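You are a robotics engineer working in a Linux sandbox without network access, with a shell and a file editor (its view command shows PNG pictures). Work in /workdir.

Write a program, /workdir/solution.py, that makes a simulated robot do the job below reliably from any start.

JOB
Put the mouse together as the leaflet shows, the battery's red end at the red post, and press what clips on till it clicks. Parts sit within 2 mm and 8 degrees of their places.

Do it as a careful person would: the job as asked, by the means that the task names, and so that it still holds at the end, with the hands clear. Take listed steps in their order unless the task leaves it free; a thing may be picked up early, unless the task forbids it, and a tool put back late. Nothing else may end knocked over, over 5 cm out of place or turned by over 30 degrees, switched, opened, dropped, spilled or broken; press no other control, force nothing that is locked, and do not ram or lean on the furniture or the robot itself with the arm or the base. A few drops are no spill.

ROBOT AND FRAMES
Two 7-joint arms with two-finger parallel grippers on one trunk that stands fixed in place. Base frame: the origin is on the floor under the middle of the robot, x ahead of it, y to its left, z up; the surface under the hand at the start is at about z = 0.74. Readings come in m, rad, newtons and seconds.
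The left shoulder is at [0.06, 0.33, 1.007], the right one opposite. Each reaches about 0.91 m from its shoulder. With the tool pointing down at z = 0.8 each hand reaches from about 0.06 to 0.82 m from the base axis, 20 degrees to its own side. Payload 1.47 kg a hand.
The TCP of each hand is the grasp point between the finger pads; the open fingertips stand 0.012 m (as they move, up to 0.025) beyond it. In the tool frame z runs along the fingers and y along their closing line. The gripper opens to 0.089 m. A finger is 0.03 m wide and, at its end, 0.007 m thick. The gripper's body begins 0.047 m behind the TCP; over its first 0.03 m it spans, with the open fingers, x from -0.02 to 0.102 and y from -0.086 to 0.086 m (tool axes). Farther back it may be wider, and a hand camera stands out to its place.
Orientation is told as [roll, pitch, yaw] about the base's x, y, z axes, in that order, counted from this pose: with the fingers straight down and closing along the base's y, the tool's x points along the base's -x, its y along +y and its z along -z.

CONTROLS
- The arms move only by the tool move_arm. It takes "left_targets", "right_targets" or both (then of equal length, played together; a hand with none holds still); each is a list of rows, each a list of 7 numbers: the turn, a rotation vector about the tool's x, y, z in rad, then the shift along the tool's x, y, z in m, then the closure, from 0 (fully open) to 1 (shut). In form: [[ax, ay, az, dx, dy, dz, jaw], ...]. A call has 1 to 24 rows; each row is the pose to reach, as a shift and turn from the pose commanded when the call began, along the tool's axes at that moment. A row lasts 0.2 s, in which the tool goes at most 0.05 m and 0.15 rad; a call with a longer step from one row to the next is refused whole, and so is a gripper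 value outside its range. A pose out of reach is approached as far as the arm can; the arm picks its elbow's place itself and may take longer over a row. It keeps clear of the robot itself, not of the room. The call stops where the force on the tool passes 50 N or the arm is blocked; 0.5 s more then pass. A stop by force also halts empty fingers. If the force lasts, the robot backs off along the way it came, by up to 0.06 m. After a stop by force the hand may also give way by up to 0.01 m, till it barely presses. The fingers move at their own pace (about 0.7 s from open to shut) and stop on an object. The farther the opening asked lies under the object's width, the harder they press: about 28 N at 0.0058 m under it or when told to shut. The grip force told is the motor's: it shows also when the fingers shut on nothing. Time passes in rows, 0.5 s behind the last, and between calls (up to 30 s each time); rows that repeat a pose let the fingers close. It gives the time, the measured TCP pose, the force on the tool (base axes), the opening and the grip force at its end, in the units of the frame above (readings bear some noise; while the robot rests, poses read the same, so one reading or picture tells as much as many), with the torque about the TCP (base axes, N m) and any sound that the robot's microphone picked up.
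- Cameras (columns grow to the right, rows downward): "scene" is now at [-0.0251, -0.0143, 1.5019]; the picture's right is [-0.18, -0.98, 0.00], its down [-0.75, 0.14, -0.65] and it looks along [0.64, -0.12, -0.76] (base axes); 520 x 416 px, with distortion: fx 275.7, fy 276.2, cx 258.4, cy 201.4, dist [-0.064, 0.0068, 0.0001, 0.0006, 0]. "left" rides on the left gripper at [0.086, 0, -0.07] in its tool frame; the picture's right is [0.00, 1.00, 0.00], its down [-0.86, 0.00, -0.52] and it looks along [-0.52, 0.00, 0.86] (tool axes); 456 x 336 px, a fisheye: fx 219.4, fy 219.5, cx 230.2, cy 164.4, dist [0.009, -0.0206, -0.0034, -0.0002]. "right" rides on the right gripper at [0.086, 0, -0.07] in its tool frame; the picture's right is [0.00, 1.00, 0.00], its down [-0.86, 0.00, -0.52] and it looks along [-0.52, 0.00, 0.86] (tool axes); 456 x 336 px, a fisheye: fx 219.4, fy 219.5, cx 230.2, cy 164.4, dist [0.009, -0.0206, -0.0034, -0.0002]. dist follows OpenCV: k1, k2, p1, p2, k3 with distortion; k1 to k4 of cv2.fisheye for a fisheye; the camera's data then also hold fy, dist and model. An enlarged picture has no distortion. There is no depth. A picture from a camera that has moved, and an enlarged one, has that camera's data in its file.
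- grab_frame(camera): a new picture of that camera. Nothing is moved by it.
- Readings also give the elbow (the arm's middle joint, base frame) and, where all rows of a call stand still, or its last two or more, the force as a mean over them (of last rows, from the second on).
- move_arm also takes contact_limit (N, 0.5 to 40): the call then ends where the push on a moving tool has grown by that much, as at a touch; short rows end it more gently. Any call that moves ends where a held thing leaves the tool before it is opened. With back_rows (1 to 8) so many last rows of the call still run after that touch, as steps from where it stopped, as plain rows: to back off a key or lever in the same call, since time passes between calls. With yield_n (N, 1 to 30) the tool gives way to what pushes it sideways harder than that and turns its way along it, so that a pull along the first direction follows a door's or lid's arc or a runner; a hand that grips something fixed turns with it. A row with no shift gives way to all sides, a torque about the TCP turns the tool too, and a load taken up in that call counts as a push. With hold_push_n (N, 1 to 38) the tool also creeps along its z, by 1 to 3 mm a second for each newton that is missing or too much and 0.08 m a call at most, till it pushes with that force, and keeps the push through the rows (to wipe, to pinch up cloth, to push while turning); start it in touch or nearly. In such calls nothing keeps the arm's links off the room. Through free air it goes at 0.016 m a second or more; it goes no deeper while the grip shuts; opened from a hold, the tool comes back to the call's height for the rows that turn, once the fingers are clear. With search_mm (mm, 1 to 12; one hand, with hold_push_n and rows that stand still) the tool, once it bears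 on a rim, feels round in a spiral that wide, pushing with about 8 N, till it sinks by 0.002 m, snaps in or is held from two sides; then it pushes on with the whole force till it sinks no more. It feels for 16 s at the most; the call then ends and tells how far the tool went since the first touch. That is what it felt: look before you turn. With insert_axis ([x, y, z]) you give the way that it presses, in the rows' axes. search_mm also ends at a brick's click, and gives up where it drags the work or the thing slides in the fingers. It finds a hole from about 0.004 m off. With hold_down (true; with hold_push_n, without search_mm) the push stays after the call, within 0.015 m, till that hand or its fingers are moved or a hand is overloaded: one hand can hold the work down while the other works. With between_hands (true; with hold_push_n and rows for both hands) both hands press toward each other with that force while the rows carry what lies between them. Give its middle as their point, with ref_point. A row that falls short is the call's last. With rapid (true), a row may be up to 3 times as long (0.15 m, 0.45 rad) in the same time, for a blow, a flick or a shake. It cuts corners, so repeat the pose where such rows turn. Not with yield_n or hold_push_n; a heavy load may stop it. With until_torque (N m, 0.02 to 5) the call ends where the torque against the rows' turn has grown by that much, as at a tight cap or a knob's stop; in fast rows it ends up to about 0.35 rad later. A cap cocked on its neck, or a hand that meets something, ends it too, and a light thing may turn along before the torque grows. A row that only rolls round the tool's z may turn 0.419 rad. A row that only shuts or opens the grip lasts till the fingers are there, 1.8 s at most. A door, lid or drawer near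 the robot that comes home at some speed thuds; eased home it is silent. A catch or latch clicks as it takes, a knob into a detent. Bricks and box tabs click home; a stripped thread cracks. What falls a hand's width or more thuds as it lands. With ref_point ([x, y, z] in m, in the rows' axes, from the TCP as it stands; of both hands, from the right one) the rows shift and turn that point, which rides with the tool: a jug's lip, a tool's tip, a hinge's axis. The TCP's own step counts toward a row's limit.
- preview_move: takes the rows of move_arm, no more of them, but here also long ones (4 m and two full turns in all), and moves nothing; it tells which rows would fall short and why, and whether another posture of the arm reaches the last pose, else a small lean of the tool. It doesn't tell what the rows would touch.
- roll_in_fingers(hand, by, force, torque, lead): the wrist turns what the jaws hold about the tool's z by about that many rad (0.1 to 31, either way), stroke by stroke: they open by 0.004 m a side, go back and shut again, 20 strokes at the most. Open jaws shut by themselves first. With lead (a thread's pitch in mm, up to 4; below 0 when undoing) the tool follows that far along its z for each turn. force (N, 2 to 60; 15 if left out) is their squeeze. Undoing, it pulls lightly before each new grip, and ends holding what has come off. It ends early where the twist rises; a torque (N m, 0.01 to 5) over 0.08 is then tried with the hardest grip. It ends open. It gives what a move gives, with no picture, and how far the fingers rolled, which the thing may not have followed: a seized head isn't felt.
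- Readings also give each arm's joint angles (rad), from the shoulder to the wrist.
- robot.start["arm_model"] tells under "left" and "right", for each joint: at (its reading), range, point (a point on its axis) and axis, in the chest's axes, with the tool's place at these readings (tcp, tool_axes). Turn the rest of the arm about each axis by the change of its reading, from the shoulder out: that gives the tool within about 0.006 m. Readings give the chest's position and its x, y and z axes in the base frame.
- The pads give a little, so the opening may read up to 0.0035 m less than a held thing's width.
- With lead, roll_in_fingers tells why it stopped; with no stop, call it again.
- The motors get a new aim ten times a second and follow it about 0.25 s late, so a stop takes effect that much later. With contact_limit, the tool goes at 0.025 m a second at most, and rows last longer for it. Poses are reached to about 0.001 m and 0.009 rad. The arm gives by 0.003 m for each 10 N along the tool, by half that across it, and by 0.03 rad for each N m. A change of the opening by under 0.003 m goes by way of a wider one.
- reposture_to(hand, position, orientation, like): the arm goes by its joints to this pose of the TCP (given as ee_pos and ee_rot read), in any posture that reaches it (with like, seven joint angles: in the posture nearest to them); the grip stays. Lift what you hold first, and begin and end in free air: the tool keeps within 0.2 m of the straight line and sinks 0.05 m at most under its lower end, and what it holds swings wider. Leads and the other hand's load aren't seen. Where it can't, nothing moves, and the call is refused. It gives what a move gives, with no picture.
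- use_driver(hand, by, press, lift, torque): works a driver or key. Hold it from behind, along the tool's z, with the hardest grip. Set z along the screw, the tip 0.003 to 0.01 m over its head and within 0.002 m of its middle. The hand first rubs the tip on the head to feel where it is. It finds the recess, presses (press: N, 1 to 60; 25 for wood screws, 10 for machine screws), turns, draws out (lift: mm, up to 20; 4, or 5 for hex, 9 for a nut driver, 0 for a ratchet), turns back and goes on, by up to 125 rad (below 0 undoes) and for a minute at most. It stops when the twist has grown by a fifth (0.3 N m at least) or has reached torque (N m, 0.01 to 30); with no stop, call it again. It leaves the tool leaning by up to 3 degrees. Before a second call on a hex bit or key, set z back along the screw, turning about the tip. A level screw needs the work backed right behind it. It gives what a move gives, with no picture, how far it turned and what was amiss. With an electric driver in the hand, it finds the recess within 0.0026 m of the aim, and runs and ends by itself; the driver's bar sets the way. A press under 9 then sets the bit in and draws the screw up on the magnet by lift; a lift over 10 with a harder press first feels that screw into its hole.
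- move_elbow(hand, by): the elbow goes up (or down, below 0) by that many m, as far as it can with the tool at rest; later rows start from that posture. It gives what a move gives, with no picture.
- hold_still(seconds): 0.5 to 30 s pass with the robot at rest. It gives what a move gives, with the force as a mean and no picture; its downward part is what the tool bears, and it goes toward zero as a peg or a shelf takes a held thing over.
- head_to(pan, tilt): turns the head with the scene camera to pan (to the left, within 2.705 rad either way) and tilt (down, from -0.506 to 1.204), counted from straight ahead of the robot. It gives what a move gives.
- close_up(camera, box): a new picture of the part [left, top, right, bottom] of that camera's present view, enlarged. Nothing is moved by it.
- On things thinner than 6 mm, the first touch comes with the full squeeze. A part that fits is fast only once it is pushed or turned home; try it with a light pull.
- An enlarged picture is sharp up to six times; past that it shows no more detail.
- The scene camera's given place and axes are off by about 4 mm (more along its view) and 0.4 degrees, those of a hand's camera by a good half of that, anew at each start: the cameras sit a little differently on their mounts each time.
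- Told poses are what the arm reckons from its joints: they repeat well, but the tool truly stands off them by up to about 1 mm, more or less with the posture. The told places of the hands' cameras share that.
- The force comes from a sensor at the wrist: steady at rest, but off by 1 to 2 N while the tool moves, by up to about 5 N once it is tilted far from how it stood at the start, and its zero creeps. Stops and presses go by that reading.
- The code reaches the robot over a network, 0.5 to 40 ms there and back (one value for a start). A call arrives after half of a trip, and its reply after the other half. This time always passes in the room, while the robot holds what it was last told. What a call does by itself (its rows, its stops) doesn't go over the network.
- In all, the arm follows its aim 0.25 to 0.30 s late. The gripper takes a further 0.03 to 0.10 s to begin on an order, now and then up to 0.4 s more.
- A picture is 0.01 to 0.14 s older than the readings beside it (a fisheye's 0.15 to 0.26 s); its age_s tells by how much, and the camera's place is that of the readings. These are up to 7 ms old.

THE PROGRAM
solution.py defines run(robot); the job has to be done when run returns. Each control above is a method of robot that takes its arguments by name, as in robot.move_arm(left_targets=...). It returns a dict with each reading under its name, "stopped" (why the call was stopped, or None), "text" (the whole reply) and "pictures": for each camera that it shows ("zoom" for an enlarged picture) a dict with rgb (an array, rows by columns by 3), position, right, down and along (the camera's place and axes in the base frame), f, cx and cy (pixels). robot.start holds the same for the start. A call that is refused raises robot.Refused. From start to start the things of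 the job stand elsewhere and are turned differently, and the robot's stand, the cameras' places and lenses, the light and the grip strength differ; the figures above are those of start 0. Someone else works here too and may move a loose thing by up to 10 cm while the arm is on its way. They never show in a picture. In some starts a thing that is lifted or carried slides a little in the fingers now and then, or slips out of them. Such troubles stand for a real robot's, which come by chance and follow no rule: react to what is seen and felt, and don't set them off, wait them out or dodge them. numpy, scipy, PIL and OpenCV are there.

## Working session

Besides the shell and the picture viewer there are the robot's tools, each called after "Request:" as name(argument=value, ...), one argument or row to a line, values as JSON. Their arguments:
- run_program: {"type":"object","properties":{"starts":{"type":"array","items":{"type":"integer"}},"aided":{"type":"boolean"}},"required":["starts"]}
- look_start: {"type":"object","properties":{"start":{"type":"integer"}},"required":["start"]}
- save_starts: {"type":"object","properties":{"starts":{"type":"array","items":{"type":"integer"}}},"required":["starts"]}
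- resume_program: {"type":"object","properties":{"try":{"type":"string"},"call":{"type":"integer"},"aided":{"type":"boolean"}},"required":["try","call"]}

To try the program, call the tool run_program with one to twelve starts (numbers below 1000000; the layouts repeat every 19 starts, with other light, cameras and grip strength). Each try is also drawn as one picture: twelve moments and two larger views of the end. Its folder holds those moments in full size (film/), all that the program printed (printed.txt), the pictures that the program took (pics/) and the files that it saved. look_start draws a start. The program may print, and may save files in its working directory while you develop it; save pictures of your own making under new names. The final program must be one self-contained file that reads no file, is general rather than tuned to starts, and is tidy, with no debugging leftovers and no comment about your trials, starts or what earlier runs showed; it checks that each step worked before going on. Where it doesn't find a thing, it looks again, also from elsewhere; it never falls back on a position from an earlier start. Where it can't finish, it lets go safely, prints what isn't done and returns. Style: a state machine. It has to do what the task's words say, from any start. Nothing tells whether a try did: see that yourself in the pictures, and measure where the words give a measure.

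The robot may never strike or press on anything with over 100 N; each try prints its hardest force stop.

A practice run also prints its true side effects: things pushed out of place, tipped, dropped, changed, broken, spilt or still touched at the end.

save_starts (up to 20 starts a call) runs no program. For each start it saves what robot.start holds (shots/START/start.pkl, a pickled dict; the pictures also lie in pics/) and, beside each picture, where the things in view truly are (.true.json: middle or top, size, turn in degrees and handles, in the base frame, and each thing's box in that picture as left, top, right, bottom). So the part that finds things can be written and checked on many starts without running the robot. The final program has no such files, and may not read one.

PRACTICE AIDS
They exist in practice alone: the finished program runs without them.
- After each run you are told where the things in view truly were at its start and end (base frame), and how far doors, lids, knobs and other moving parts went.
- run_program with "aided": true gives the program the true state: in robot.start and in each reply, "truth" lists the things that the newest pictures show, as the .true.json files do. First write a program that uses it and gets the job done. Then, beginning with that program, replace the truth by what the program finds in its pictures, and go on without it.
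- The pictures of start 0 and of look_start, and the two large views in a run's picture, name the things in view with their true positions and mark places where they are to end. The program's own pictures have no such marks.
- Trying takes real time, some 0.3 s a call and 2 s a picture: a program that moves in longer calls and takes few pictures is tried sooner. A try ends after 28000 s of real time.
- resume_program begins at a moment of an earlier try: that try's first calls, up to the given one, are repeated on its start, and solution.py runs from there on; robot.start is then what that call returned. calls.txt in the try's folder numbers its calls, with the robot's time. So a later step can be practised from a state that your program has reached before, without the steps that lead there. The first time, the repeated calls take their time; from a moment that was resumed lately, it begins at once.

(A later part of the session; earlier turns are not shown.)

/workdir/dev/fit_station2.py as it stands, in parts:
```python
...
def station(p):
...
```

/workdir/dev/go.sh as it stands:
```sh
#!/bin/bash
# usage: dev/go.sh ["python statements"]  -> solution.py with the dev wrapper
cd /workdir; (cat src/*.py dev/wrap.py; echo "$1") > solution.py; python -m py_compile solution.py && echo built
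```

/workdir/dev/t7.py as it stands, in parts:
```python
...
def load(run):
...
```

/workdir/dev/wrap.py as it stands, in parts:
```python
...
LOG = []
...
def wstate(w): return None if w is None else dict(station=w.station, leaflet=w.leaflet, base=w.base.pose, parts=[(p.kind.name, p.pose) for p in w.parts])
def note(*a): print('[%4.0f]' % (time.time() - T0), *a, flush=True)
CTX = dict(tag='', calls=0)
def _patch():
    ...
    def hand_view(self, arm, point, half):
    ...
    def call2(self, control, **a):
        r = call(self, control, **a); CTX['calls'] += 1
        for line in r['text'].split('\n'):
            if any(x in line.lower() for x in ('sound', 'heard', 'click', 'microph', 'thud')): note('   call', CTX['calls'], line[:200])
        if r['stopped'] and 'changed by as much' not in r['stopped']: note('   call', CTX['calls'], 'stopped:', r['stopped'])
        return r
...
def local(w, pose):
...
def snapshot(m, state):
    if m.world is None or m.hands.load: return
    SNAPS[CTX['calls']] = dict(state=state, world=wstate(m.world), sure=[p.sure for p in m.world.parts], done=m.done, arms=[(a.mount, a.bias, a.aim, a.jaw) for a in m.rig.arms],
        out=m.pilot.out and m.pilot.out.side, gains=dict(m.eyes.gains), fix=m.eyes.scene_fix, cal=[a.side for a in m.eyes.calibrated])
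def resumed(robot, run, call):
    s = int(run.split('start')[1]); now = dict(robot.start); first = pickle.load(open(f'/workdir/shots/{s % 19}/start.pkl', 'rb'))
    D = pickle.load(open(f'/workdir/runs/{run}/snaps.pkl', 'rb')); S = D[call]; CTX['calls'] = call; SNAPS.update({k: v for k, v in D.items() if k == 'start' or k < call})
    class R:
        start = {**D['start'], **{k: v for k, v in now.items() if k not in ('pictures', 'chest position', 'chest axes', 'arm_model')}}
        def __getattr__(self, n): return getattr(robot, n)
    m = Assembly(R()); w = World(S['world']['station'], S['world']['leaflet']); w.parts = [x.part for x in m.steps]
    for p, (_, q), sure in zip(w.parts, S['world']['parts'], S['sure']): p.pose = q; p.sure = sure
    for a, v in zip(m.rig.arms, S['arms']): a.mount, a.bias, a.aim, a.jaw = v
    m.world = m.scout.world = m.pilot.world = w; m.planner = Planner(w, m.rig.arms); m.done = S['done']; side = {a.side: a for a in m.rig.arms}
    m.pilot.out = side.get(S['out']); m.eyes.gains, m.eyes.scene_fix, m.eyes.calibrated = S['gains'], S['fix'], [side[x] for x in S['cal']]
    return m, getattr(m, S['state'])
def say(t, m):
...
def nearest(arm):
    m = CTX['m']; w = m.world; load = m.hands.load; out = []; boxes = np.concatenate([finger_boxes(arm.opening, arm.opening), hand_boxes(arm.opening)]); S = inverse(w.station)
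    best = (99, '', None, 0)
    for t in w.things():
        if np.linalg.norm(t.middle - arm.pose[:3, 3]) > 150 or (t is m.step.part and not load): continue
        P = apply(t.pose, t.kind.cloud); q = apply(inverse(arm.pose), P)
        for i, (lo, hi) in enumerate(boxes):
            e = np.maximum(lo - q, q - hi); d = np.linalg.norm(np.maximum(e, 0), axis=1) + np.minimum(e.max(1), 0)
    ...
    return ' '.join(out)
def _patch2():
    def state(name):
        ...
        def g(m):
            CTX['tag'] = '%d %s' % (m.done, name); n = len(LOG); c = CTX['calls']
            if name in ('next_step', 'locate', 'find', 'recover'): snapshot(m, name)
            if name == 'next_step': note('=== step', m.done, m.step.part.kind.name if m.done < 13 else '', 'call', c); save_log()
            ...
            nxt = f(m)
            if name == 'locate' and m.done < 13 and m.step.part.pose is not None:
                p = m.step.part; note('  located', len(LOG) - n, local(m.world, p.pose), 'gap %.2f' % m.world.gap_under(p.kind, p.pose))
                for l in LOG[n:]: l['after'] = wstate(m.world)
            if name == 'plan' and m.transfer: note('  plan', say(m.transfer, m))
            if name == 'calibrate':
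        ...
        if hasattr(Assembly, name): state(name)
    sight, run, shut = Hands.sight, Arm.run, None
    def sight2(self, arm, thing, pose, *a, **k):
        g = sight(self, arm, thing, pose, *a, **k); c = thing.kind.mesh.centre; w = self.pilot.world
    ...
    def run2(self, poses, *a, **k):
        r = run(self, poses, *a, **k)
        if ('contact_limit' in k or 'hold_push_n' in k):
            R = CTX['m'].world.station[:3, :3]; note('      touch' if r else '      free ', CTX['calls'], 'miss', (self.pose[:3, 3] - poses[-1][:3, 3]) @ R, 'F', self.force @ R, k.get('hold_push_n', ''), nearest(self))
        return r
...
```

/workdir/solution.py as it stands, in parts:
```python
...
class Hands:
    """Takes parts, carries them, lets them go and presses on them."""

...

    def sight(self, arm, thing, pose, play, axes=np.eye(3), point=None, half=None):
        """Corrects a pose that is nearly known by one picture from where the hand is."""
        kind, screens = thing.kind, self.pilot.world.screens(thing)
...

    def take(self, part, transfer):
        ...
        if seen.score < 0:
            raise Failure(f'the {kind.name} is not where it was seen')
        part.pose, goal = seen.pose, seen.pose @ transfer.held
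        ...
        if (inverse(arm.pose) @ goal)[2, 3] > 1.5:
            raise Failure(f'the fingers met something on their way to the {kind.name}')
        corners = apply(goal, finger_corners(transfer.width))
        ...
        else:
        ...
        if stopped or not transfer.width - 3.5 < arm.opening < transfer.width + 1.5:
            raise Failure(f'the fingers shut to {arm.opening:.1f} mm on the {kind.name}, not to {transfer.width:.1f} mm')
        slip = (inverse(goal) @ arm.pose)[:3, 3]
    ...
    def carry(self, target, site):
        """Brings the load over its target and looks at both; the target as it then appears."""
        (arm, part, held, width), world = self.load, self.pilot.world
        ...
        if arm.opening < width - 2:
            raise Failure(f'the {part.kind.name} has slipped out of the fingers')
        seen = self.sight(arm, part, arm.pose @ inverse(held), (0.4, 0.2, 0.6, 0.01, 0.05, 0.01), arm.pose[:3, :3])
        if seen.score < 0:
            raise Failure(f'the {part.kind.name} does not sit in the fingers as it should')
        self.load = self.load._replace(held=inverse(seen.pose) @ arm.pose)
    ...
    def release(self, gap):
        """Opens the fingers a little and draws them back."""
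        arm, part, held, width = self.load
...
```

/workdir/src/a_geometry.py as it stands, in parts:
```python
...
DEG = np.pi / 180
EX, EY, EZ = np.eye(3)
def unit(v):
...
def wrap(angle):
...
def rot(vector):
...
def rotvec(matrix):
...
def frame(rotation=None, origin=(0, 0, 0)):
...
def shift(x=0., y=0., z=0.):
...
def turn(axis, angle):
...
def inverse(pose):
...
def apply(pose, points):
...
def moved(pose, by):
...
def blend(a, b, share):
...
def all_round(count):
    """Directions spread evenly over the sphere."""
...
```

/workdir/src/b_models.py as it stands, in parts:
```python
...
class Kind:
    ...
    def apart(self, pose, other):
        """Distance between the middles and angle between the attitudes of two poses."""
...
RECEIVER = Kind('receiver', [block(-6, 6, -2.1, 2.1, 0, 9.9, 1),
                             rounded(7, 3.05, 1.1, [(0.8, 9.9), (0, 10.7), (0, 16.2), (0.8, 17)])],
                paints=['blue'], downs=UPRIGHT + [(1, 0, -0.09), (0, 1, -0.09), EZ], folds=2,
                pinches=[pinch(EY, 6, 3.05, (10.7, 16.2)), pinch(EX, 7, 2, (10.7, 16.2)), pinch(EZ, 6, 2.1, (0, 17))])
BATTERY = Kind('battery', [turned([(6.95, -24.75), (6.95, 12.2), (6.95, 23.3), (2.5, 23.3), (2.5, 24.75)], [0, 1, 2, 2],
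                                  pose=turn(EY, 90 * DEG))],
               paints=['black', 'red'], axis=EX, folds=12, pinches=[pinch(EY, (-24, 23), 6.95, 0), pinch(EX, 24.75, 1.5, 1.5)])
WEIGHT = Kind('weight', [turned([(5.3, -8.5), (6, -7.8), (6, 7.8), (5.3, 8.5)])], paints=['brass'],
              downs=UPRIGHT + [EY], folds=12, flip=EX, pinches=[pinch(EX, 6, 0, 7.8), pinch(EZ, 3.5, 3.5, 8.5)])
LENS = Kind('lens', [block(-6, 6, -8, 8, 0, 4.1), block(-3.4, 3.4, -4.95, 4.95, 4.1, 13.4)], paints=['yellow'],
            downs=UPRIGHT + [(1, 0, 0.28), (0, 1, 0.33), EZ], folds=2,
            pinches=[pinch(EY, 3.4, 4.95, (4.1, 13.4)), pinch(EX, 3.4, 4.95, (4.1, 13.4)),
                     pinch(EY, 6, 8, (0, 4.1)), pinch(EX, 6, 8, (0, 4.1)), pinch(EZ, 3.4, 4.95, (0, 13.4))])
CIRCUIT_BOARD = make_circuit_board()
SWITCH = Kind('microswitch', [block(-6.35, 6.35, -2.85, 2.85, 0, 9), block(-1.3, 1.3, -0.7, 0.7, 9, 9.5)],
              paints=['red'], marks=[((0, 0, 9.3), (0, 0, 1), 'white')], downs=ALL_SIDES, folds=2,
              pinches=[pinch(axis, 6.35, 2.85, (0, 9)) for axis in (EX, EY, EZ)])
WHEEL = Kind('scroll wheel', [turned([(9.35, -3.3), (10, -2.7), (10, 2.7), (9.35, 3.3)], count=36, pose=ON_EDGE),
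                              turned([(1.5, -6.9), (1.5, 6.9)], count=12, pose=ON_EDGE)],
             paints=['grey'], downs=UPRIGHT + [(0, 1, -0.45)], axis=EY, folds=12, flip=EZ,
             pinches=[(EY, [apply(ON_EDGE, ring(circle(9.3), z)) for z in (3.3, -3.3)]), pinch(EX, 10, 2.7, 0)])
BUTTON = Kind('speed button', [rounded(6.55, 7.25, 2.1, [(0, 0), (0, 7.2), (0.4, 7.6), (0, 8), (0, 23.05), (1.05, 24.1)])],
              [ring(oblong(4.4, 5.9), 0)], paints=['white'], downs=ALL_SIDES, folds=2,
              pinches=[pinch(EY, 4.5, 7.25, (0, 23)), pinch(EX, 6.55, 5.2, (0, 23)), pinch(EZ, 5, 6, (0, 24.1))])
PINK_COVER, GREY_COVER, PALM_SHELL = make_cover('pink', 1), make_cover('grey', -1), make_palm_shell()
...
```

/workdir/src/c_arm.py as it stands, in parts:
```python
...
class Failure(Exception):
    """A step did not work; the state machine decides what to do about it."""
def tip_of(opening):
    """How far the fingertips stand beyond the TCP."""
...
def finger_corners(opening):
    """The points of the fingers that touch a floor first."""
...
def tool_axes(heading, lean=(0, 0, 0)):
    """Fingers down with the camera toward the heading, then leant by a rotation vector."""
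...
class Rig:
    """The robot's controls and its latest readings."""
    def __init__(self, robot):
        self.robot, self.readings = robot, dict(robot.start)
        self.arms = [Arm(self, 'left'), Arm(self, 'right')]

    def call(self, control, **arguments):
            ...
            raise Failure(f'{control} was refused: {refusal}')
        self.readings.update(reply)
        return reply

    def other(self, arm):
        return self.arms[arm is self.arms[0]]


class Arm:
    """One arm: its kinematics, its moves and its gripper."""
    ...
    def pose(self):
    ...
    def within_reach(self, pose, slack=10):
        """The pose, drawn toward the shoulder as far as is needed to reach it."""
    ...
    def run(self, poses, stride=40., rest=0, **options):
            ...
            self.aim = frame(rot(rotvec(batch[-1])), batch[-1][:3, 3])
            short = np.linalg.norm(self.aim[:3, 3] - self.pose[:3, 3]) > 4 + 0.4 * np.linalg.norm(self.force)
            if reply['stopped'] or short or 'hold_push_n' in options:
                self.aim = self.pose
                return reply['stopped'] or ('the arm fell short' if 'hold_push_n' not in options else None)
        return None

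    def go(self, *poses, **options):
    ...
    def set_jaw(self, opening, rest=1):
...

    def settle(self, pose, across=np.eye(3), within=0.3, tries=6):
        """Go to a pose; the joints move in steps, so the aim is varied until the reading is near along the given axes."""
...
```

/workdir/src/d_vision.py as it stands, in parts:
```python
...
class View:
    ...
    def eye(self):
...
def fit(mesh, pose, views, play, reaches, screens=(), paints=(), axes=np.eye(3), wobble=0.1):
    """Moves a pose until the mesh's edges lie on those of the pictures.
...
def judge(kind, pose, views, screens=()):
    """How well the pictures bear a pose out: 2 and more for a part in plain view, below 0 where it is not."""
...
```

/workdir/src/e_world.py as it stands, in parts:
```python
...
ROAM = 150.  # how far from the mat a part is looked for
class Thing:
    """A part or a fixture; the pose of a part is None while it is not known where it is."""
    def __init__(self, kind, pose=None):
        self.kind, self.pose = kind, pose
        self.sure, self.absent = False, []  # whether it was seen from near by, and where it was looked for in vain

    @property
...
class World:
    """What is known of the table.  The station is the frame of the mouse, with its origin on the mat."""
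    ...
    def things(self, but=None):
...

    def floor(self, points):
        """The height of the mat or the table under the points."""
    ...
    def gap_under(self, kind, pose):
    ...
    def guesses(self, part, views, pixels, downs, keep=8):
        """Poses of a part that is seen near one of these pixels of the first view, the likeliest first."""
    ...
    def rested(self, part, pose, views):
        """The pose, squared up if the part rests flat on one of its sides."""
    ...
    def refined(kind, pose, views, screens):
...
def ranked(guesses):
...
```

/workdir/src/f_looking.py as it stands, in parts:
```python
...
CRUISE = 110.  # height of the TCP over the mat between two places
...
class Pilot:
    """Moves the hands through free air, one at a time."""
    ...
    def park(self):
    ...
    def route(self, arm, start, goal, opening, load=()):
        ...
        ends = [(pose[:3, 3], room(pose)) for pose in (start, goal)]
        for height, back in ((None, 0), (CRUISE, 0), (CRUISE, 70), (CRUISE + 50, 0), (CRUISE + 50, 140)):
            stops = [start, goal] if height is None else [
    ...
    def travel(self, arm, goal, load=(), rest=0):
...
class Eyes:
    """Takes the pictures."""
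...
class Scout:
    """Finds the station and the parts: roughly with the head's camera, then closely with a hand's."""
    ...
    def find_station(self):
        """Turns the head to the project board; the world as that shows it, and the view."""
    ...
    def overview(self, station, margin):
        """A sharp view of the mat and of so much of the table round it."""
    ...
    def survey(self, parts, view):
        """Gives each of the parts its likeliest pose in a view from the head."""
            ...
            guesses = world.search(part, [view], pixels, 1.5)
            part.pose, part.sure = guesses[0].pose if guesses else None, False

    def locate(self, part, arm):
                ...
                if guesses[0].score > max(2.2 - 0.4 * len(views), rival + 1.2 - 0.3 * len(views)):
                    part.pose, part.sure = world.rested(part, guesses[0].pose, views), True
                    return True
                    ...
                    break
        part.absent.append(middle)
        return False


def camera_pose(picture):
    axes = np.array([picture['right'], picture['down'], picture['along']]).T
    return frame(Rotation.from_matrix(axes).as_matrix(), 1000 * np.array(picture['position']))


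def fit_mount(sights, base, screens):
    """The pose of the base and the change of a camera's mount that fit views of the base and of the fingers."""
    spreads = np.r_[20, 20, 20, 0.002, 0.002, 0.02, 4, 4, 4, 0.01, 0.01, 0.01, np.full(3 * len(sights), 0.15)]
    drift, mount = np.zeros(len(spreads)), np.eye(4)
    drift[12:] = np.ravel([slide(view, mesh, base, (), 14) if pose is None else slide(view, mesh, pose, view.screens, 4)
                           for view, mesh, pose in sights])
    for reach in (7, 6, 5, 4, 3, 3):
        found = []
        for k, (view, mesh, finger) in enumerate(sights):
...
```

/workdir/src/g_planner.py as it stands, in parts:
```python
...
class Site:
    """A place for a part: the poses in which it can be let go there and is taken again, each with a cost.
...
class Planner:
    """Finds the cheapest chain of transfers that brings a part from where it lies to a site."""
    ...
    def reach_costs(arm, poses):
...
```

View /workdir/pics/m.png

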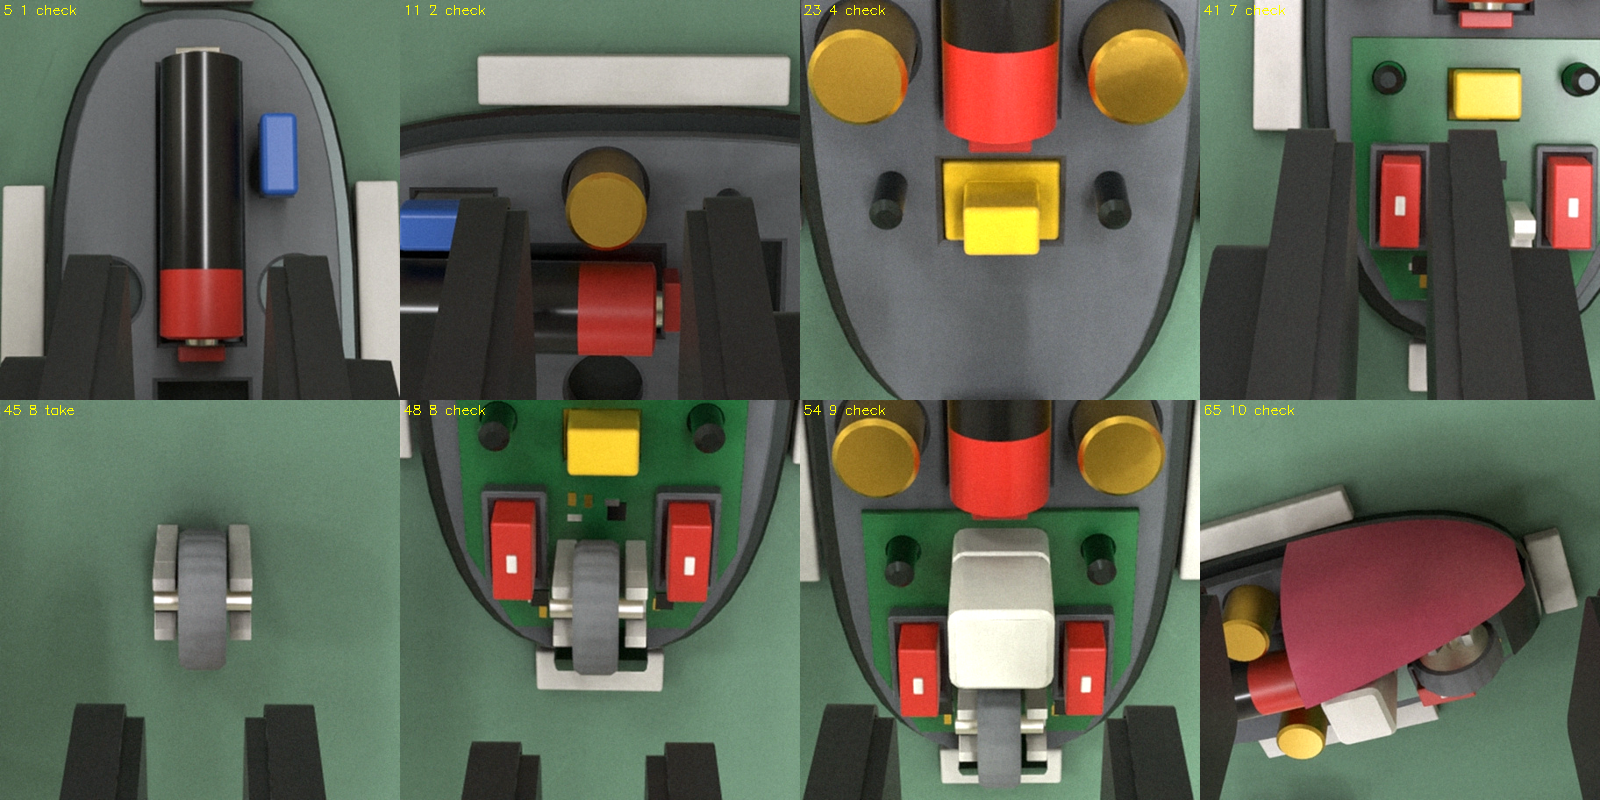

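```bash
cd /workdir
python - <<'E'
p='src/c_arm.py'; s=open(p).read()
s=s.replace("""        self.robot, self.readings = robot, dict(robot.start)
""","""        self.robot, self.readings, self.clicks = robot, dict(robot.start), 0
""")
s=s.replace("""        self.readings.update(reply)
        return reply

    def other(self, arm):
        return self.arms[arm is self.arms[0]]
""","""        self.readings.update(reply)
        self.clicks += any(sound in str(reply.get('heard')) for sound in ('snap', 'click'))
        return reply
""")
s=s.replace("""            if reply['stopped'] or short or 'hold_push_n' in options:
                self.aim = self.pose
                return reply['stopped'] or ('the arm fell short' if 'hold_push_n' not in options else None)
        return None
""","""            if reply['stopped'] or short:
                self.aim = self.pose
                return reply['stopped'] or 'the arm fell short'
        if rest and not options:
            self.aim = blend(self.aim, self.pose, 0.5)  # what is commanded is not told, so it is gauged from the readings
        return None
""")
a=s.index("    def settle(")
s=s[:a]+'''    def settle(self, pose, axes=np.eye(3), within=0.3):
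        """Goes to a pose; the joints move in steps, so the aim is varied until the reading is near along the axes."""
        for k, dither in enumerate(all_round(6)):
            if np.linalg.norm(axes @ (self.pose[:3, 3] - pose[:3, 3])) < within + 0.08 * k:
                return
            self.go(moved(pose, 0.3 * dither * (k > 0)), stride=15, rest=2)
'''
s=s.replace("            short = np.linalg.norm(self.aim[:3, 3] - self.pose[:3, 3]) > 4 + 0.4 * np.linalg.norm(self.force)","            short = np.linalg.norm(self.aim[:3, 3] - self.pose[:3, 3]) > 6 + 0.4 * np.linalg.norm(self.force)")
open(p,'w').write(s)

p='src/e_world.py'; s=open(p).read()
s=s.replace("""        self.kind, self.pose = kind, pose
        self.sure, self.absent = False, []  # whether it was seen from near by, and where it was looked for in vain
""","""        self.kind, self.pose = kind, pose
        self.seated, self.absent = False, []  # whether it is part of the mouse, and where it was looked for in vain
""")
s=s.replace("""    def floor(self, points):""","""    def shift_mouse(self, change):
        for thing in self.things():
            if thing is self.base or thing.seated:
                thing.pose = change @ thing.pose

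    def neighbours(self, part, within):
        \"\"\"The loose parts that come so near to a part, the nearest first.\"\"\"
        tree = cKDTree(apply(part.pose, part.kind.sparse))
        gaps = {other: tree.query(apply(other.pose, other.kind.sparse))[0].min()
                for other in self.parts if other is not part and other.pose is not None and not other.seated}
        return sorted((other for other in gaps if gaps[other] < within), key=gaps.get)

    def floor(self, points):""")
open(p,'w').write(s)

p='src/f_looking.py'; s=open(p).read()
s=s.replace("part.pose, part.sure = guesses[0].pose if guesses else None, False","part.pose = guesses[0].pose if guesses else None")
s=s.replace("part.pose, part.sure = world.rested(part, guesses[0].pose, views), True","part.pose = world.rested(part, guesses[0].pose, views)")
s=s.replace("""        part.absent.append(middle)
        return False
""","""        part.absent.append(middle)
        return False

    def inspect(self, part, seat, arm):
        \"\"\"Looks at a part that should be in its seat; whether it is seen there or a little above.\"\"\"
        kind, screens, views = part.kind, self.world.screens(part), []
        poses = [part.pose] + [moved(seat, height * EZ) for height in (0, 2.5, 5)]
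        tour = self.eyes.tour(arm, apply(seat, kind.mesh.centre), apply(seat, kind.sparse[::5]), part, kind.mesh.radius + 14)
        for view in itertools.islice(tour, 4):
            views.append(view)
            if len(views) > 1:
                best = ranked(self.world.refined(kind, pose, views, screens) for pose in poses)[0]
                if best.score > 2.2 - 0.5 * len(views):
                    part.pose = best.pose
                    return True
        return False
""")
s=s.replace("((None, 0), (CRUISE, 0), (CRUISE, 70), (CRUISE + 50, 0), (CRUISE + 50, 140))","((None, 0), (CRUISE - 30, 0), (CRUISE, 0), (CRUISE, 70), (CRUISE + 50, 0), (CRUISE + 50, 140))")
open(p,'w').write(s)
E
cat > src/h_hands.py <<'E'


# ---------------------------------------------------------------- taking and placing

SQUEEZE = 6.5  # how far under a part's width the fingers are told to shut
HOVER = 30.
GIVE = 0.3  # of the arm, in millimetres to the newton

Load = collections.namedtuple('Load', 'arm part held width source')


class Hands:
    """Takes parts, carries them, lets them go and presses on them."""

    def __init__(self, rig, pilot, eyes):
        self.rig, self.pilot, self.eyes, self.load = rig, pilot, eyes, None

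    @property
    def holding(self):
        return self.load is not None and abs(self.load.arm.opening - self.load.width) < 2.5

    def sight(self, arm, thing, pose, play, axes=np.eye(3), point=None, half=None):
        """Corrects a pose that is nearly known by one picture from where the hand is."""
        kind, screens = thing.kind, self.pilot.world.screens(thing)
        point = apply(pose, kind.mesh.centre) if point is None else point
        view = self.eyes.hand_view(arm, point, half or kind.mesh.radius + 10)
        near, far = (judge(kind, fit(kind.mesh, pose, [view], play, reaches, screens, kind.paints, axes), [view], screens)
                     for reaches in ((6, 4, 3, 3), (20, 14, 10, 6, 4, 3, 3)))
        return far if far.score > near.score + 0.3 else near

    def take(self, part, transfer):
        arm, kind, world = transfer.arm, part.kind, self.pilot.world
        goal = transfer.source @ transfer.held
        standoff = max(tip_of(transfer.width) - apply(inverse(transfer.held), kind.mesh.hull)[:, 2].min(), 5) + 3
        arm.jaw = transfer.width + 2 * transfer.gaps[0]
        self.pilot.travel(arm, arm.within_reach(moved(goal @ shift(z=-standoff - HOVER / 2), HOVER / 2 * EZ), 4), rest=5)
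        seen = self.sight(arm, part, transfer.source, (1, 1, 0.2, 0.003, 0.003, 0.03))
        if seen.score < 0:
            raise Failure(f'the {kind.name} is not where it was seen')
        part.pose, goal = seen.pose, seen.pose @ transfer.held
        arm.go(goal @ shift(z=-standoff - 2), stride=8, rest=2)
        for _ in range(3):
            if not arm.run([goal], stride=2.5, rest=1, contact_limit=4.) or (inverse(arm.pose) @ goal)[2, 3] < 1.5:
                break
            arm.go(arm.aim @ shift(z=-3), rest=2)
        else:
            raise Failure(f'the fingers met something on their way to the {kind.name}')
        corners = apply(goal, finger_corners(transfer.width))
        if (corners[:, 2] - world.floor(corners)).min() < 0.6:
            arm.run([moved(goal, -1.2 * EZ)], stride=0.6, contact_limit=2.)
        else:
            arm.settle(goal, within=0.45)
        arm.jaw = max(transfer.width - SQUEEZE, 0)
        stopped = arm.run([arm.aim], rest=2)
        if stopped or not transfer.width - 3.5 < arm.opening < transfer.width + 1.5:
            raise Failure(f'the fingers shut to {arm.opening:.1f} mm on the {kind.name}, not to {transfer.width:.1f} mm')
        slip = (inverse(goal) @ arm.pose)[:3, 3]
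        self.load, part.pose = Load(arm, part, transfer.held @ shift(slip[0], 0, slip[2]), arm.opening, part.pose), None
        arm.go(moved(arm.aim, 8 * EZ), stride=4)
        arm.go(arm.within_reach(moved(arm.aim, HOVER * EZ), 4), stride=15)

    def hover(self, target, entry):
        arm, part, held = self.load[:3]
        hull = apply(inverse(held), part.kind.mesh.hull)
        self.pilot.travel(arm, arm.within_reach(moved(target @ held, (entry + HOVER) * EZ), 4), [(hull.min(0), hull.max(0))], 5)
        if not self.holding:
            raise Failure(f'the {part.kind.name} has slipped out of the fingers')

    def carry(self, target, site):
        """Brings the load over its target and looks at both; the target as it then appears."""
        (arm, part, held), world = self.load[:3], self.pilot.world
        self.hover(target, site.entry)
        seen = self.sight(arm, part, arm.pose @ inverse(held), (0.4, 0.2, 0.6, 0.01, 0.05, 0.01), arm.pose[:3, :3])
        if seen.score < 0:
            raise Failure(f'the {part.kind.name} does not sit in the fingers as it should')
        self.load = self.load._replace(held=inverse(seen.pose) @ arm.pose)
        if site.support is None:
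            return target
        part.pose = seen.pose
        support = self.sight(arm, site.support, site.support.pose, (0.7, 0.7, 0.2, 1e-3, 1e-3, 0.004),
                             point=apply(target, part.kind.mesh.centre), half=40)
        part.pose, change = None, support.pose @ inverse(site.support.pose)
        if site.support is not world.board:
            world.shift_mouse(change)
        return change @ target

    def lower(self, target, lift, entry):
        """Lowers the load on to a target that is so far above its rest, feeling for the way in; how high it stays."""
        arm, _, held = self.load[:3]
        goal, aside = target @ held, np.zeros(3)
        arm.go(moved(goal, (max(entry - lift, 0) + 3) * EZ), stride=8, rest=2)
        free = arm.force
        for k in range(7):
            arm.run([moved(goal, aside - 0.8 * (lift < 0.5) * EZ)], stride=1, rest=2, contact_limit=4. + min(k, 3))
            left, push = arm.pose[2, 3] - goal[2, 3], arm.force - free
            if left < 0.9 or not self.holding or k and left + lift < entry - 1.5:
                break
            if np.linalg.norm(push[:2]) > 0.3 * max(push[2], 2):
                aside += 0.5 * unit(push * [1, 1, 0])
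            elif left + lift > entry - 1.5:
                aside = rot(EZ * 2.4 * k) @ EX * (0.6 + 0.15 * k)
                arm.go(moved(goal, aside + (left + 1.5) * EZ), rest=1)
        return left

    def push(self, arm, bottom, forces):
        """Pushes down toward a height, each time harder, until something clicks."""
        clicks, start = self.rig.clicks, arm.aim
        for force in forces:
            if self.rig.clicks == clicks:
                arm.run([moved(start, (bottom - start[2, 3] - GIVE * force) * EZ)], stride=1, contact_limit=float(force))
        arm.aim = frame(arm.aim[:3, :3], arm.aim[:3, 3])

    def release(self, gap):
        """Opens the fingers a little and draws them back."""
        arm, part, held, width, _ = self.load
        part.pose, self.load = arm.pose @ inverse(held), None
        arm.set_jaw(width + 0.5 + 2 * gap, rest=3)
        self.withdraw(arm)

    @staticmethod
    def withdraw(arm):
        start = arm.aim
        arm.go(start @ shift(z=-10), stride=4)
        arm.go(arm.within_reach(moved(start @ shift(z=-HOVER), HOVER / 2 * EZ), 4), stride=12)

    def put_back(self):
        """Returns the load to where it was taken from."""
        arm, source = self.load.arm, self.load.source
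        arm.go(arm.within_reach(moved(arm.aim, 15 * EZ), 4), stride=4)
        self.hover(source, 0)
        arm.go(moved(source @ self.load.held, 10 * EZ), stride=8)
        arm.run([source @ self.load.held], stride=1, rest=1, contact_limit=3.)
        self.release(1.5)

    def press(self, part, seat, spot, forces):
        """Presses a part into its seat with shut fingers, whose tips are to be over the spot's frame."""
        def top(pose):
            points = apply(inverse(spot) @ pose, part.kind.cloud)
            return points[(np.abs(points[:, :2]) < [13, 7.1]).all(1), 2].max(initial=0)

        poses = [spot @ frame(tool_axes(heading), (0, 0, top(seat) + tip_of(0))) for heading in (0, np.pi)]
        costs = np.array([Planner.reach_costs(arm, poses) + 0.5 * (arm is not self.pilot.out) for arm in self.rig.arms])
        a, k = np.unravel_index(costs.argmin(), costs.shape)
        arm, goal, high = self.rig.arms[a], poses[k], max(top(part.pose) - top(seat), 0)
        arm.jaw = 0
        self.pilot.travel(arm, moved(goal, HOVER * EZ), rest=2)
        arm.go(moved(goal, (high + 3) * EZ), stride=10, rest=2)
        self.push(arm, goal[2, 3] - 1, forces)
        self.withdraw(arm)
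E
python - <<'E'
p='/workdir/src/h_hands.py'; s=open(p).read()
s=s.replace("        arm.aim = frame(arm.aim[:3, :3], arm.aim[:3, 3])\n","")
open(p,'w').write(s)
E
cat > src/i_job.py <<'E'


# ---------------------------------------------------------------- the job

class Step:
    """One part to go in.

    The seat is given in the frame of the base, or of the part that it goes on.  The part starts into its seat at the
    entry height, and it may be let go up to the drop above it.  The spot on the base is where fingers can press it.
    """

    def __init__(self, kind, seat, entry, spot, drop=0., on=None, clips=False):
        self.part, self.seat, self.entry, self.spot, self.drop, self.on, self.clips = Thing(kind), seat, entry, spot, drop, on, clips

    def support(self, world):
        return self.on.part if self.on else world.base

    def place(self, world):
        return self.support(world).pose @ self.seat

    def site(self, world):
        seat = self.place(world)
        arrivals = [(moved(seat, lift * EZ), 0.35 * lift) for lift in np.arange(0, self.drop + 0.1)]
        return Site(arrivals, (), seat, self.support(world), self.entry)


def leaflet_steps():
    across = turn(EZ, 90 * DEG)
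    lens = Step(LENS, shift(17, 0, 4), 5, shift(24))
    board = Step(CIRCUIT_BOARD, shift(29.1, 0, 9), 10, shift(39.1) @ across)
    return [Step(RECEIVER, shift(-29, 14, 4), 5, shift(-29, 18)),
            Step(BATTERY, shift(-21.5, 0, 11), 12, shift(-21.5), drop=5, clips=True),
            *(Step(WEIGHT, shift(-5, side * 17, 12.5), 5, shift(-5, side * 20)) for side in (1, -1)), lens, board,
            *(Step(SWITCH, shift(3.95, side * 13.03, 1.6), 3, shift(36, side * 16.5), on=board, clips=True) for side in (1, -1)),
            Step(WHEEL, shift(10, 0, 13), 5, shift(39.1), drop=1, on=board),
            Step(BUTTON, shift(0, 0, 6.6), 7, shift(10), on=lens, clips=True),
            *(Step(cover, shift(z=4), 8.5, shift(21.6, side * 27.4) @ across, drop=5, clips=True)
              for cover, side in ((PINK_COVER, 1), (GREY_COVER, -1))),
            Step(PALM_SHELL, shift(z=4), 5, shift(-18) @ across, clips=True)]


class Assembly:
    """The state machine: each state is a method that returns the next state."""

    TRIES = 10

    def __init__(self, robot):
        self.rig = Rig(robot)
        self.pilot = Pilot(self.rig)
        self.eyes = Eyes(self.rig, self.pilot)
        self.scout, self.hands = Scout(self.rig, self.pilot, self.eyes), Hands(self.rig, self.pilot, self.eyes)
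        self.steps, self.done = leaflet_steps(), 0
        self.world = self.planner = self.part = self.site = self.transfer = self.target = None
        self.tally, self.clicks = collections.Counter(), 0

    @property
    def step(self):
        return self.steps[self.done]

    def run(self, state=None):
        state = state or self.get_ready
        while state:
            try:
                state = state()
            except Failure as failure:
                print(f'{state.__name__}: {failure}')
                self.tally['failures'] += 1
                state = self.recover if self.tally['failures'] < self.TRIES else self.give_up

    def nearest_arm(self, point):
        return min(self.rig.arms, key=lambda arm: np.linalg.norm(point - arm.shoulder) - 40 * (arm is self.pilot.out))

    def get_ready(self):
        self.pilot.start()
        view = self.scout.find_station()
        self.world = self.scout.world
        self.world.parts, self.planner = [step.part for step in self.steps], Planner(self.world, self.rig.arms)
        self.scout.survey(self.world.parts, view)
        return self.calibrate

    def calibrate(self):
        for arm in sorted(self.rig.arms, key=lambda arm: np.linalg.norm(self.world.base.middle - arm.shoulder)):
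            if arm not in self.eyes.calibrated:
                self.eyes.calibrate(arm)
        return self.next_step

    def next_step(self):
        self.tally.clear()
        if self.done == len(self.steps):
            return self.finish
        self.part = self.step.part
        return self.locate

    def find(self):
        self.pilot.park()
        self.scout.survey([self.part], self.scout.overview(self.world.station, ROAM))
        if self.part.pose is None:
            raise Failure(f'the {self.part.kind.name} is not to be seen')
        return self.locate

    def locate(self):
        part = self.part
        if part.pose is None:
            return self.find
        if not self.scout.locate(part, self.nearest_arm(part.middle)):
            part.pose = None
            raise Failure(f'the {part.kind.name} is not where it was thought to be')
        for other in self.world.neighbours(part, 35):
            if not self.scout.locate(other, self.nearest_arm(other.middle)):
                other.pose = None
        return self.plan

    def plan(self):
        part = self.part
        self.site = self.step.site(self.world)
        transfers = self.planner.transfers(part, [self.site])
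        if not transfers:
            raise Failure(f'no way is found to take the {part.kind.name} to its seat')
        transfers = [transfer for transfer in transfers if transfer.cost < transfers[0].cost + 3]
        self.transfer = transfers[self.tally['failures'] % len(transfers)]
        self.target, self.clicks = self.transfer.target, self.rig.clicks
        return self.take

    def take(self):
        self.hands.take(self.part, self.transfer)
        self.tally['looks'] = 0
        return self.carry

    def carry(self):
        self.tally['looks'] += 1
        self.target = self.hands.carry(self.target, self.transfer.site)
        return self.place

    def place(self):
        arm, site = self.transfer.arm, self.transfer.site
        lift = self.transfer.target[2, 3] - site.rest[2, 3]
        left = self.hands.lower(self.target, lift, site.entry)
        if not self.hands.holding:
            raise Failure(f'the {self.part.kind.name} has slipped out of the fingers')
        if left > 1.6 and left + lift > site.entry - 1.5:
            if self.tally['looks'] > 2:
                raise Failure(f'the {self.part.kind.name} stays {left:.1f} mm above its place')
            arm.go(moved(arm.aim, 10 * EZ), stride=4)
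            return self.carry
        if site is self.site and self.step.clips and lift < 0.5 and self.rig.clicks == self.clicks:
            self.hands.push(arm, arm.pose[2, 3] - left - 0.5, (6, 10))
        self.hands.release(self.transfer.gaps[1])
        return self.check if site is self.site else self.locate

    def check(self):
        step, part = self.step, self.part
        seat = step.place(self.world)
        if not self.scout.inspect(part, seat, self.nearest_arm(part.middle)):
            raise Failure(f'the {part.kind.name} is not seen in its seat')
        offset, angle = part.middle - apply(seat, part.kind.mesh.centre), part.kind.apart(part.pose, seat)[1]
        clicked = not step.clips or self.rig.clicks > self.clicks or self.tally['presses'] > 1
        if clicked and np.linalg.norm(offset) < 1.4 and angle < 6 * DEG:
            part.pose, part.seated = seat, True
            self.done += 1
            return self.next_step
        if np.linalg.norm(offset[:2]) < 3 and offset[2] < step.entry + 1 and angle < 15 * DEG and self.tally['presses'] < 3:
            return self.press
        raise Failure(f'the {part.kind.name} does not sit in its seat')

    def press(self):
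        step = self.step
        self.tally['presses'] += 1
        self.hands.press(step.part, step.place(self.world), self.world.base.pose @ step.spot, (4, 8, 14, 22) if step.clips else (6,))
        return self.check

    def recover(self):
        if self.planner is None:
            return self.get_ready
        if len(self.eyes.calibrated) < 2:
            return self.calibrate
        return None

    def give_up(self):
        return None

    def finish(self):
        self.pilot.park()
        print('The mouse is put together.')
E
python - <<'E'
p='/workdir/dev/wrap.py'; s=open(p).read()
s=s.replace("sure=[p.sure for p in m.world.parts], ","")
s=s.replace("for p, (_, q), sure in zip(w.parts, S['world']['parts'], S['sure']): p.pose = q; p.sure = sure","w.base.pose = S['world']['base']\n    for i, (p, (_, q)) in enumerate(zip(w.parts, S['world']['parts'])): p.pose = q; p.seated = i < S['done']")
s=s.replace("    return m, getattr(m, S['state'])","    m.part = m.step.part\n    return m, getattr(m, S['state'])")
s=s.replace("if name in ('next_step', 'locate', 'find', 'recover'): snapshot","if name in ('next_step', 'locate', 'find', 'recover', 'check'): snapshot")
s=s.replace("""            if name == 'locate' and m.done < 13 and m.step.part.pose is not None:
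                p = m.step.part; note('  located', len(LOG) - n, local(m.world, p.pose), 'gap %.2f' % m.world.gap_under(p.kind, p.pose))
                for l in LOG[n:]: l['after'] = wstate(m.world)
""","")
s=s.replace("    sight, run, shut = Hands.sight, Arm.run, None\n","""    sight, run, locate, inspect, refined = Hands.sight, Arm.run, Scout.locate, Scout.inspect, World.refined
    def refined2(*a):
        g = refined(*a); CTX['best'][len(a[2])] = max(CTX['best'].get(len(a[2]), -9), round(float(g.score), 1)); return g
    def looked(f):
        def g(self, p, *a):
            n = len(LOG); CTX['best'] = {}; ok = f(self, p, *a); w = self.world
            if f is locate: note('  located' if ok else '  NOT located', p.kind.name, CTX['best'], local(w, p.pose), 'gap %.2f' % w.gap_under(p.kind, p.pose))
            else: q = p.kind.nearest(p.pose, a[0]); R = w.station[:3, :3]; note('  inspected' if ok else '  NOT inspected', CTX['best'], (p.middle - apply(a[0], p.kind.mesh.centre)) @ R, rotvec(q @ inverse(a[0])) @ R / DEG)
            for l in LOG[n:]: l['fit'] = (p.kind.name, p.pose)
            return ok
        return g
    CTX['best'] = {}; World.refined, Scout.locate, Scout.inspect = staticmethod(refined2), looked(locate), looked(inspect)
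""")
s=s.replace("""        for line in r['text'].split('\\n'):
            if any(x in line.lower() for x in ('sound', 'heard', 'click', 'microph', 'thud')): note('   call', CTX['calls'], line[:200])""","""        if r.get('heard') or 'heard' in r['text']: note('   call', CTX['calls'], 'heard', repr(r.get('heard')))""")
s=s.replace("k.get('hold_push_n', '')","k['contact_limit']").replace("if ('contact_limit' in k or 'hold_push_n' in k):","if 'contact_limit' in k:")
s=s.replace("(t is m.step.part and not load)","(t is m.part and not load)")
open(p,'w').write(s)
E
dev/go.sh "RESUME=('021_start0',74)"
```

```text
built
```

Request:
resume_program(
  try="021_start0",
  call=74,
  aided=true,
)

```text
start 0: the program ran to its end; ended at 1031 s after 423 calls; force stops 0; side effects: none; picture: runs/023_start0/film.png
truly, at the start (base frame, m): blue receiver middle [0.618, 0.169, 0.759], turned -79.0 degrees; brass weight middle [0.776, 0.12, 0.759], turned 107.0 degrees; brass weight middle [0.683, 0.186, 0.759], turned 17.0 degrees; yellow lens middle [0.464, -0.149, 0.747], turned -3.0 degrees; mouse circuit board middle [0.572, 0.032, 0.767], turned -90.0 degrees; grey scroll wheel middle [0.732, -0.223, 0.764], turned -90.0 degrees; mouse battery middle [0.735, 0.197, 0.758], turned -128.0 degrees; white speed button middle [0.677, -0.262, 0.763], turned 165.0 degrees; pink button cover middle [0.553, -0.232, 0.761], turned 109.0 degrees; grey button cover middle [0.583, -0.065, 0.761], turned 161.0 degrees; pink palm shell middle [0.565, -0.339, 0.768], turned -156.0 degrees; blue t-shirt middle [0.569, 0.364, 0.773], its own corners (two of the hem, then the upper outer ends) [[0.689, 0.327, 0.746], [0.576, 0.426, 0.746], [0.557, 0.4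, 0.745], [0.613, 0.289, 0.745]], the middle of its top edge [0.505, 0.388, 0.749], 20% lying open; green t-shirt middle [0.57, -0.572, 0.773], its own corners (two of the hem, then the upper outer ends) [[0.689, -0.609, 0.746], [0.577, -0.51, 0.746], [0.557, -0.536, 0.745], [0.613, -0.647, 0.745]], the middle of its top edge [0.505, -0.548, 0.749], 20% lying open; cream basket middle [0.582, 0.37, 0.77], turned -90.0 degrees; green project board middle [0.637, -0.098, 0.753], turned -90.0 degrees; yellow basket middle [0.582, -0.566, 0.77], turned -90.0 degrees
truly, at the end (base frame, m): blue receiver middle [0.681, -0.069, 0.763], turned -90.0 degrees; brass weight middle [0.65, -0.093, 0.763], turned 114.0 degrees; brass weight middle [0.684, -0.093, 0.763], turned 79.0 degrees; mouse circuit board middle [0.667, -0.127, 0.768], turned -90.0 degrees; grey scroll wheel middle [0.667, -0.137, 0.773], turned -91.0 degrees; mouse battery middle [0.667, -0.077, 0.762], turned -90.0 degrees; red microswitch middle [0.654, -0.131, 0.766], turned -90.0 degrees; red microswitch middle [0.68, -0.131, 0.766], turned -90.0 degrees; white speed button middle [0.667, -0.115, 0.774], turned -90.0 degrees; pink button cover middle [0.686, -0.131, 0.771], turned -90.0 degrees; grey button cover middle [0.649, -0.131, 0.771], turned -90.0 degrees; pink palm shell middle [0.667, -0.072, 0.772], turned -90.0 degrees; blue t-shirt middle [0.569, 0.364, 0.773], its own corners (two of the hem, then the upper outer ends) [[0.689, 0.327, 0.746], [0.576, 0.426, 0.746], [0.557, 0.4, 0.745], [0.613, 0.289, 0.745]], the middle of its top edge [0.505, 0.388, 0.749], 20% lying open; cream basket middle [0.582, 0.37, 0.77], turned -90.0 degrees; green t-shirt middle [0.57, -0.572, 0.773], its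 own corners (two of the hem, then the upper outer ends) [[0.689, -0.609, 0.746], [0.577, -0.51, 0.746], [0.557, -0.536, 0.745], [0.613, -0.647, 0.745]], the middle of its top edge [0.505, -0.548, 0.749], 20% lying open; yellow basket middle [0.582, -0.566, 0.77], turned -90.0 degrees
6 w50.5 lean 61/9 gaps [3.0, 0.7] lift 0
[ 571]     sight 11 take grey cover score 1.8 shift [ 0.49 -1.15 -0.06] turn [ 0.03 -0.02  0.21] open 56.7
[ 575]       free  418 miss [ 0.05 -0.07  0.49] F [ 0.4 -0.2 -0. ] 4.0 floor 1.3
[ 576]       touch 419 miss [ 0.15 -0.17  0.89] F [ 0.19 -0.9   0.7 ] 2.0 floor 0.5
[ 591]     sight 11 carry grey cover score 0.8 shift [ 0.07 -0.06  0.42] turn [-0.34 -0.54  0.17] open 50.5
[ 592]     sight 11 carry project board score 0.0 shift [-0.    0.39 -0.  ] turn [0.   0.   0.01] open 50.5
[ 596]       free  428 miss [-0.36 -0.1   0.51] F [ 0.3 -0.8  2.2] 4.0 floor 2.2
[ 609]   located grey cover {2: 1.5} [ -70.16 -183.24  -12.43] e[-23.6  -7.2  90.3] gap -0.83
[ 612]   plan r>SEAT c10.7 w52.5 lean 35/10 gaps [1.0, 1.0] lift 2
[ 617]     sight 11 take grey cover score 2.6 shift [-0.18  0.36  0.02] turn [0.01 0.   0.04] open 54.9
[ 620]       free  440 miss [-0.13  0.61  0.14] F [ 0.2 -0.2  0.2] 4.0 floor 0.8
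[ 621]       touch 441 miss [-0.43  0.61  1.24] F [-0.1 -0.5  0.5] 2.0 floor 0.7
[ 630]     sight 11 carry grey cover score 3.4 shift [ 0.09  0.03 -0.13] turn [ 0.69 -0.9  -0.64] open 52.1
[ 631]     sight 11 carry base score 1.1 shift [-0.08  0.15 -0.08] turn [-0.01  0.02  0.09] open 52.1
[ 637]       free  449 miss [ 0.09 -0.    0.15] F [ 0.   0.1 -0.1] 4.0 floor 7.2 finger 0.9 base [  6.4 -25.1   9.3] box3
[ 648]   inspected {2: 2.1} [-0.   -0.43  0.76] [ 0.09 -0.17 -0.13]
[ 654]    call 460 heard 'snap'
[ 654]       free  460 miss [-0.09  0.01  1.55] F [-0.4  0.   2.5] 4.0 floor 31.6
[ 664]   inspected {2: 2.4} [-0.29 -0.25 -0.49] [-0.17 -0.32  0.09]
[ 664] === step 12 palm shell call 466
[ 673]   located palm shell {2: 2.5} [ 251.17 -126.71   -0.24] e[ -0.    0.  -65.7] gap -0.24
[ 674]   plan r>SEAT c4.7 w58.0 lean 0/0 gaps [3.0, 2.0] lift 0
[ 677]     sight 12 take palm shell score 2.3 shift [-0.25 -0.26  0.04] turn [-0.   -0.    0.09] open 63.9
[ 680]       free  475 miss [-0.51 -0.03 -0.46] F [ 0.2 -0.3  0.3] 4.0 floor 2.2
[ 692]     sight 12 carry palm shell score 2.5 shift [-0.17 -0.01 -0.56] turn [-0.01  1.01  0.07] open 57.7
[ 693]     sight 12 carry base score 0.6 shift [ 0.23 -0.06 -0.05] turn [-0.   -0.    0.03] open 57.7
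[ 699]    call 487 heard 'snap'
[ 699]       free  487 miss [-0.49  0.42  1.26] F [-0.2  0.1  1.8] 4.0 floor 6.1 finger 2.0 base [-23.5 -28.2   4.2] box1
[ 711]   inspected {2: 2.5} [0.11 0.74 0.1 ] [-0.33  0.14  0.12]
[ 711] === step 13  call 495
The mouse is put together.
[ 716] end
```

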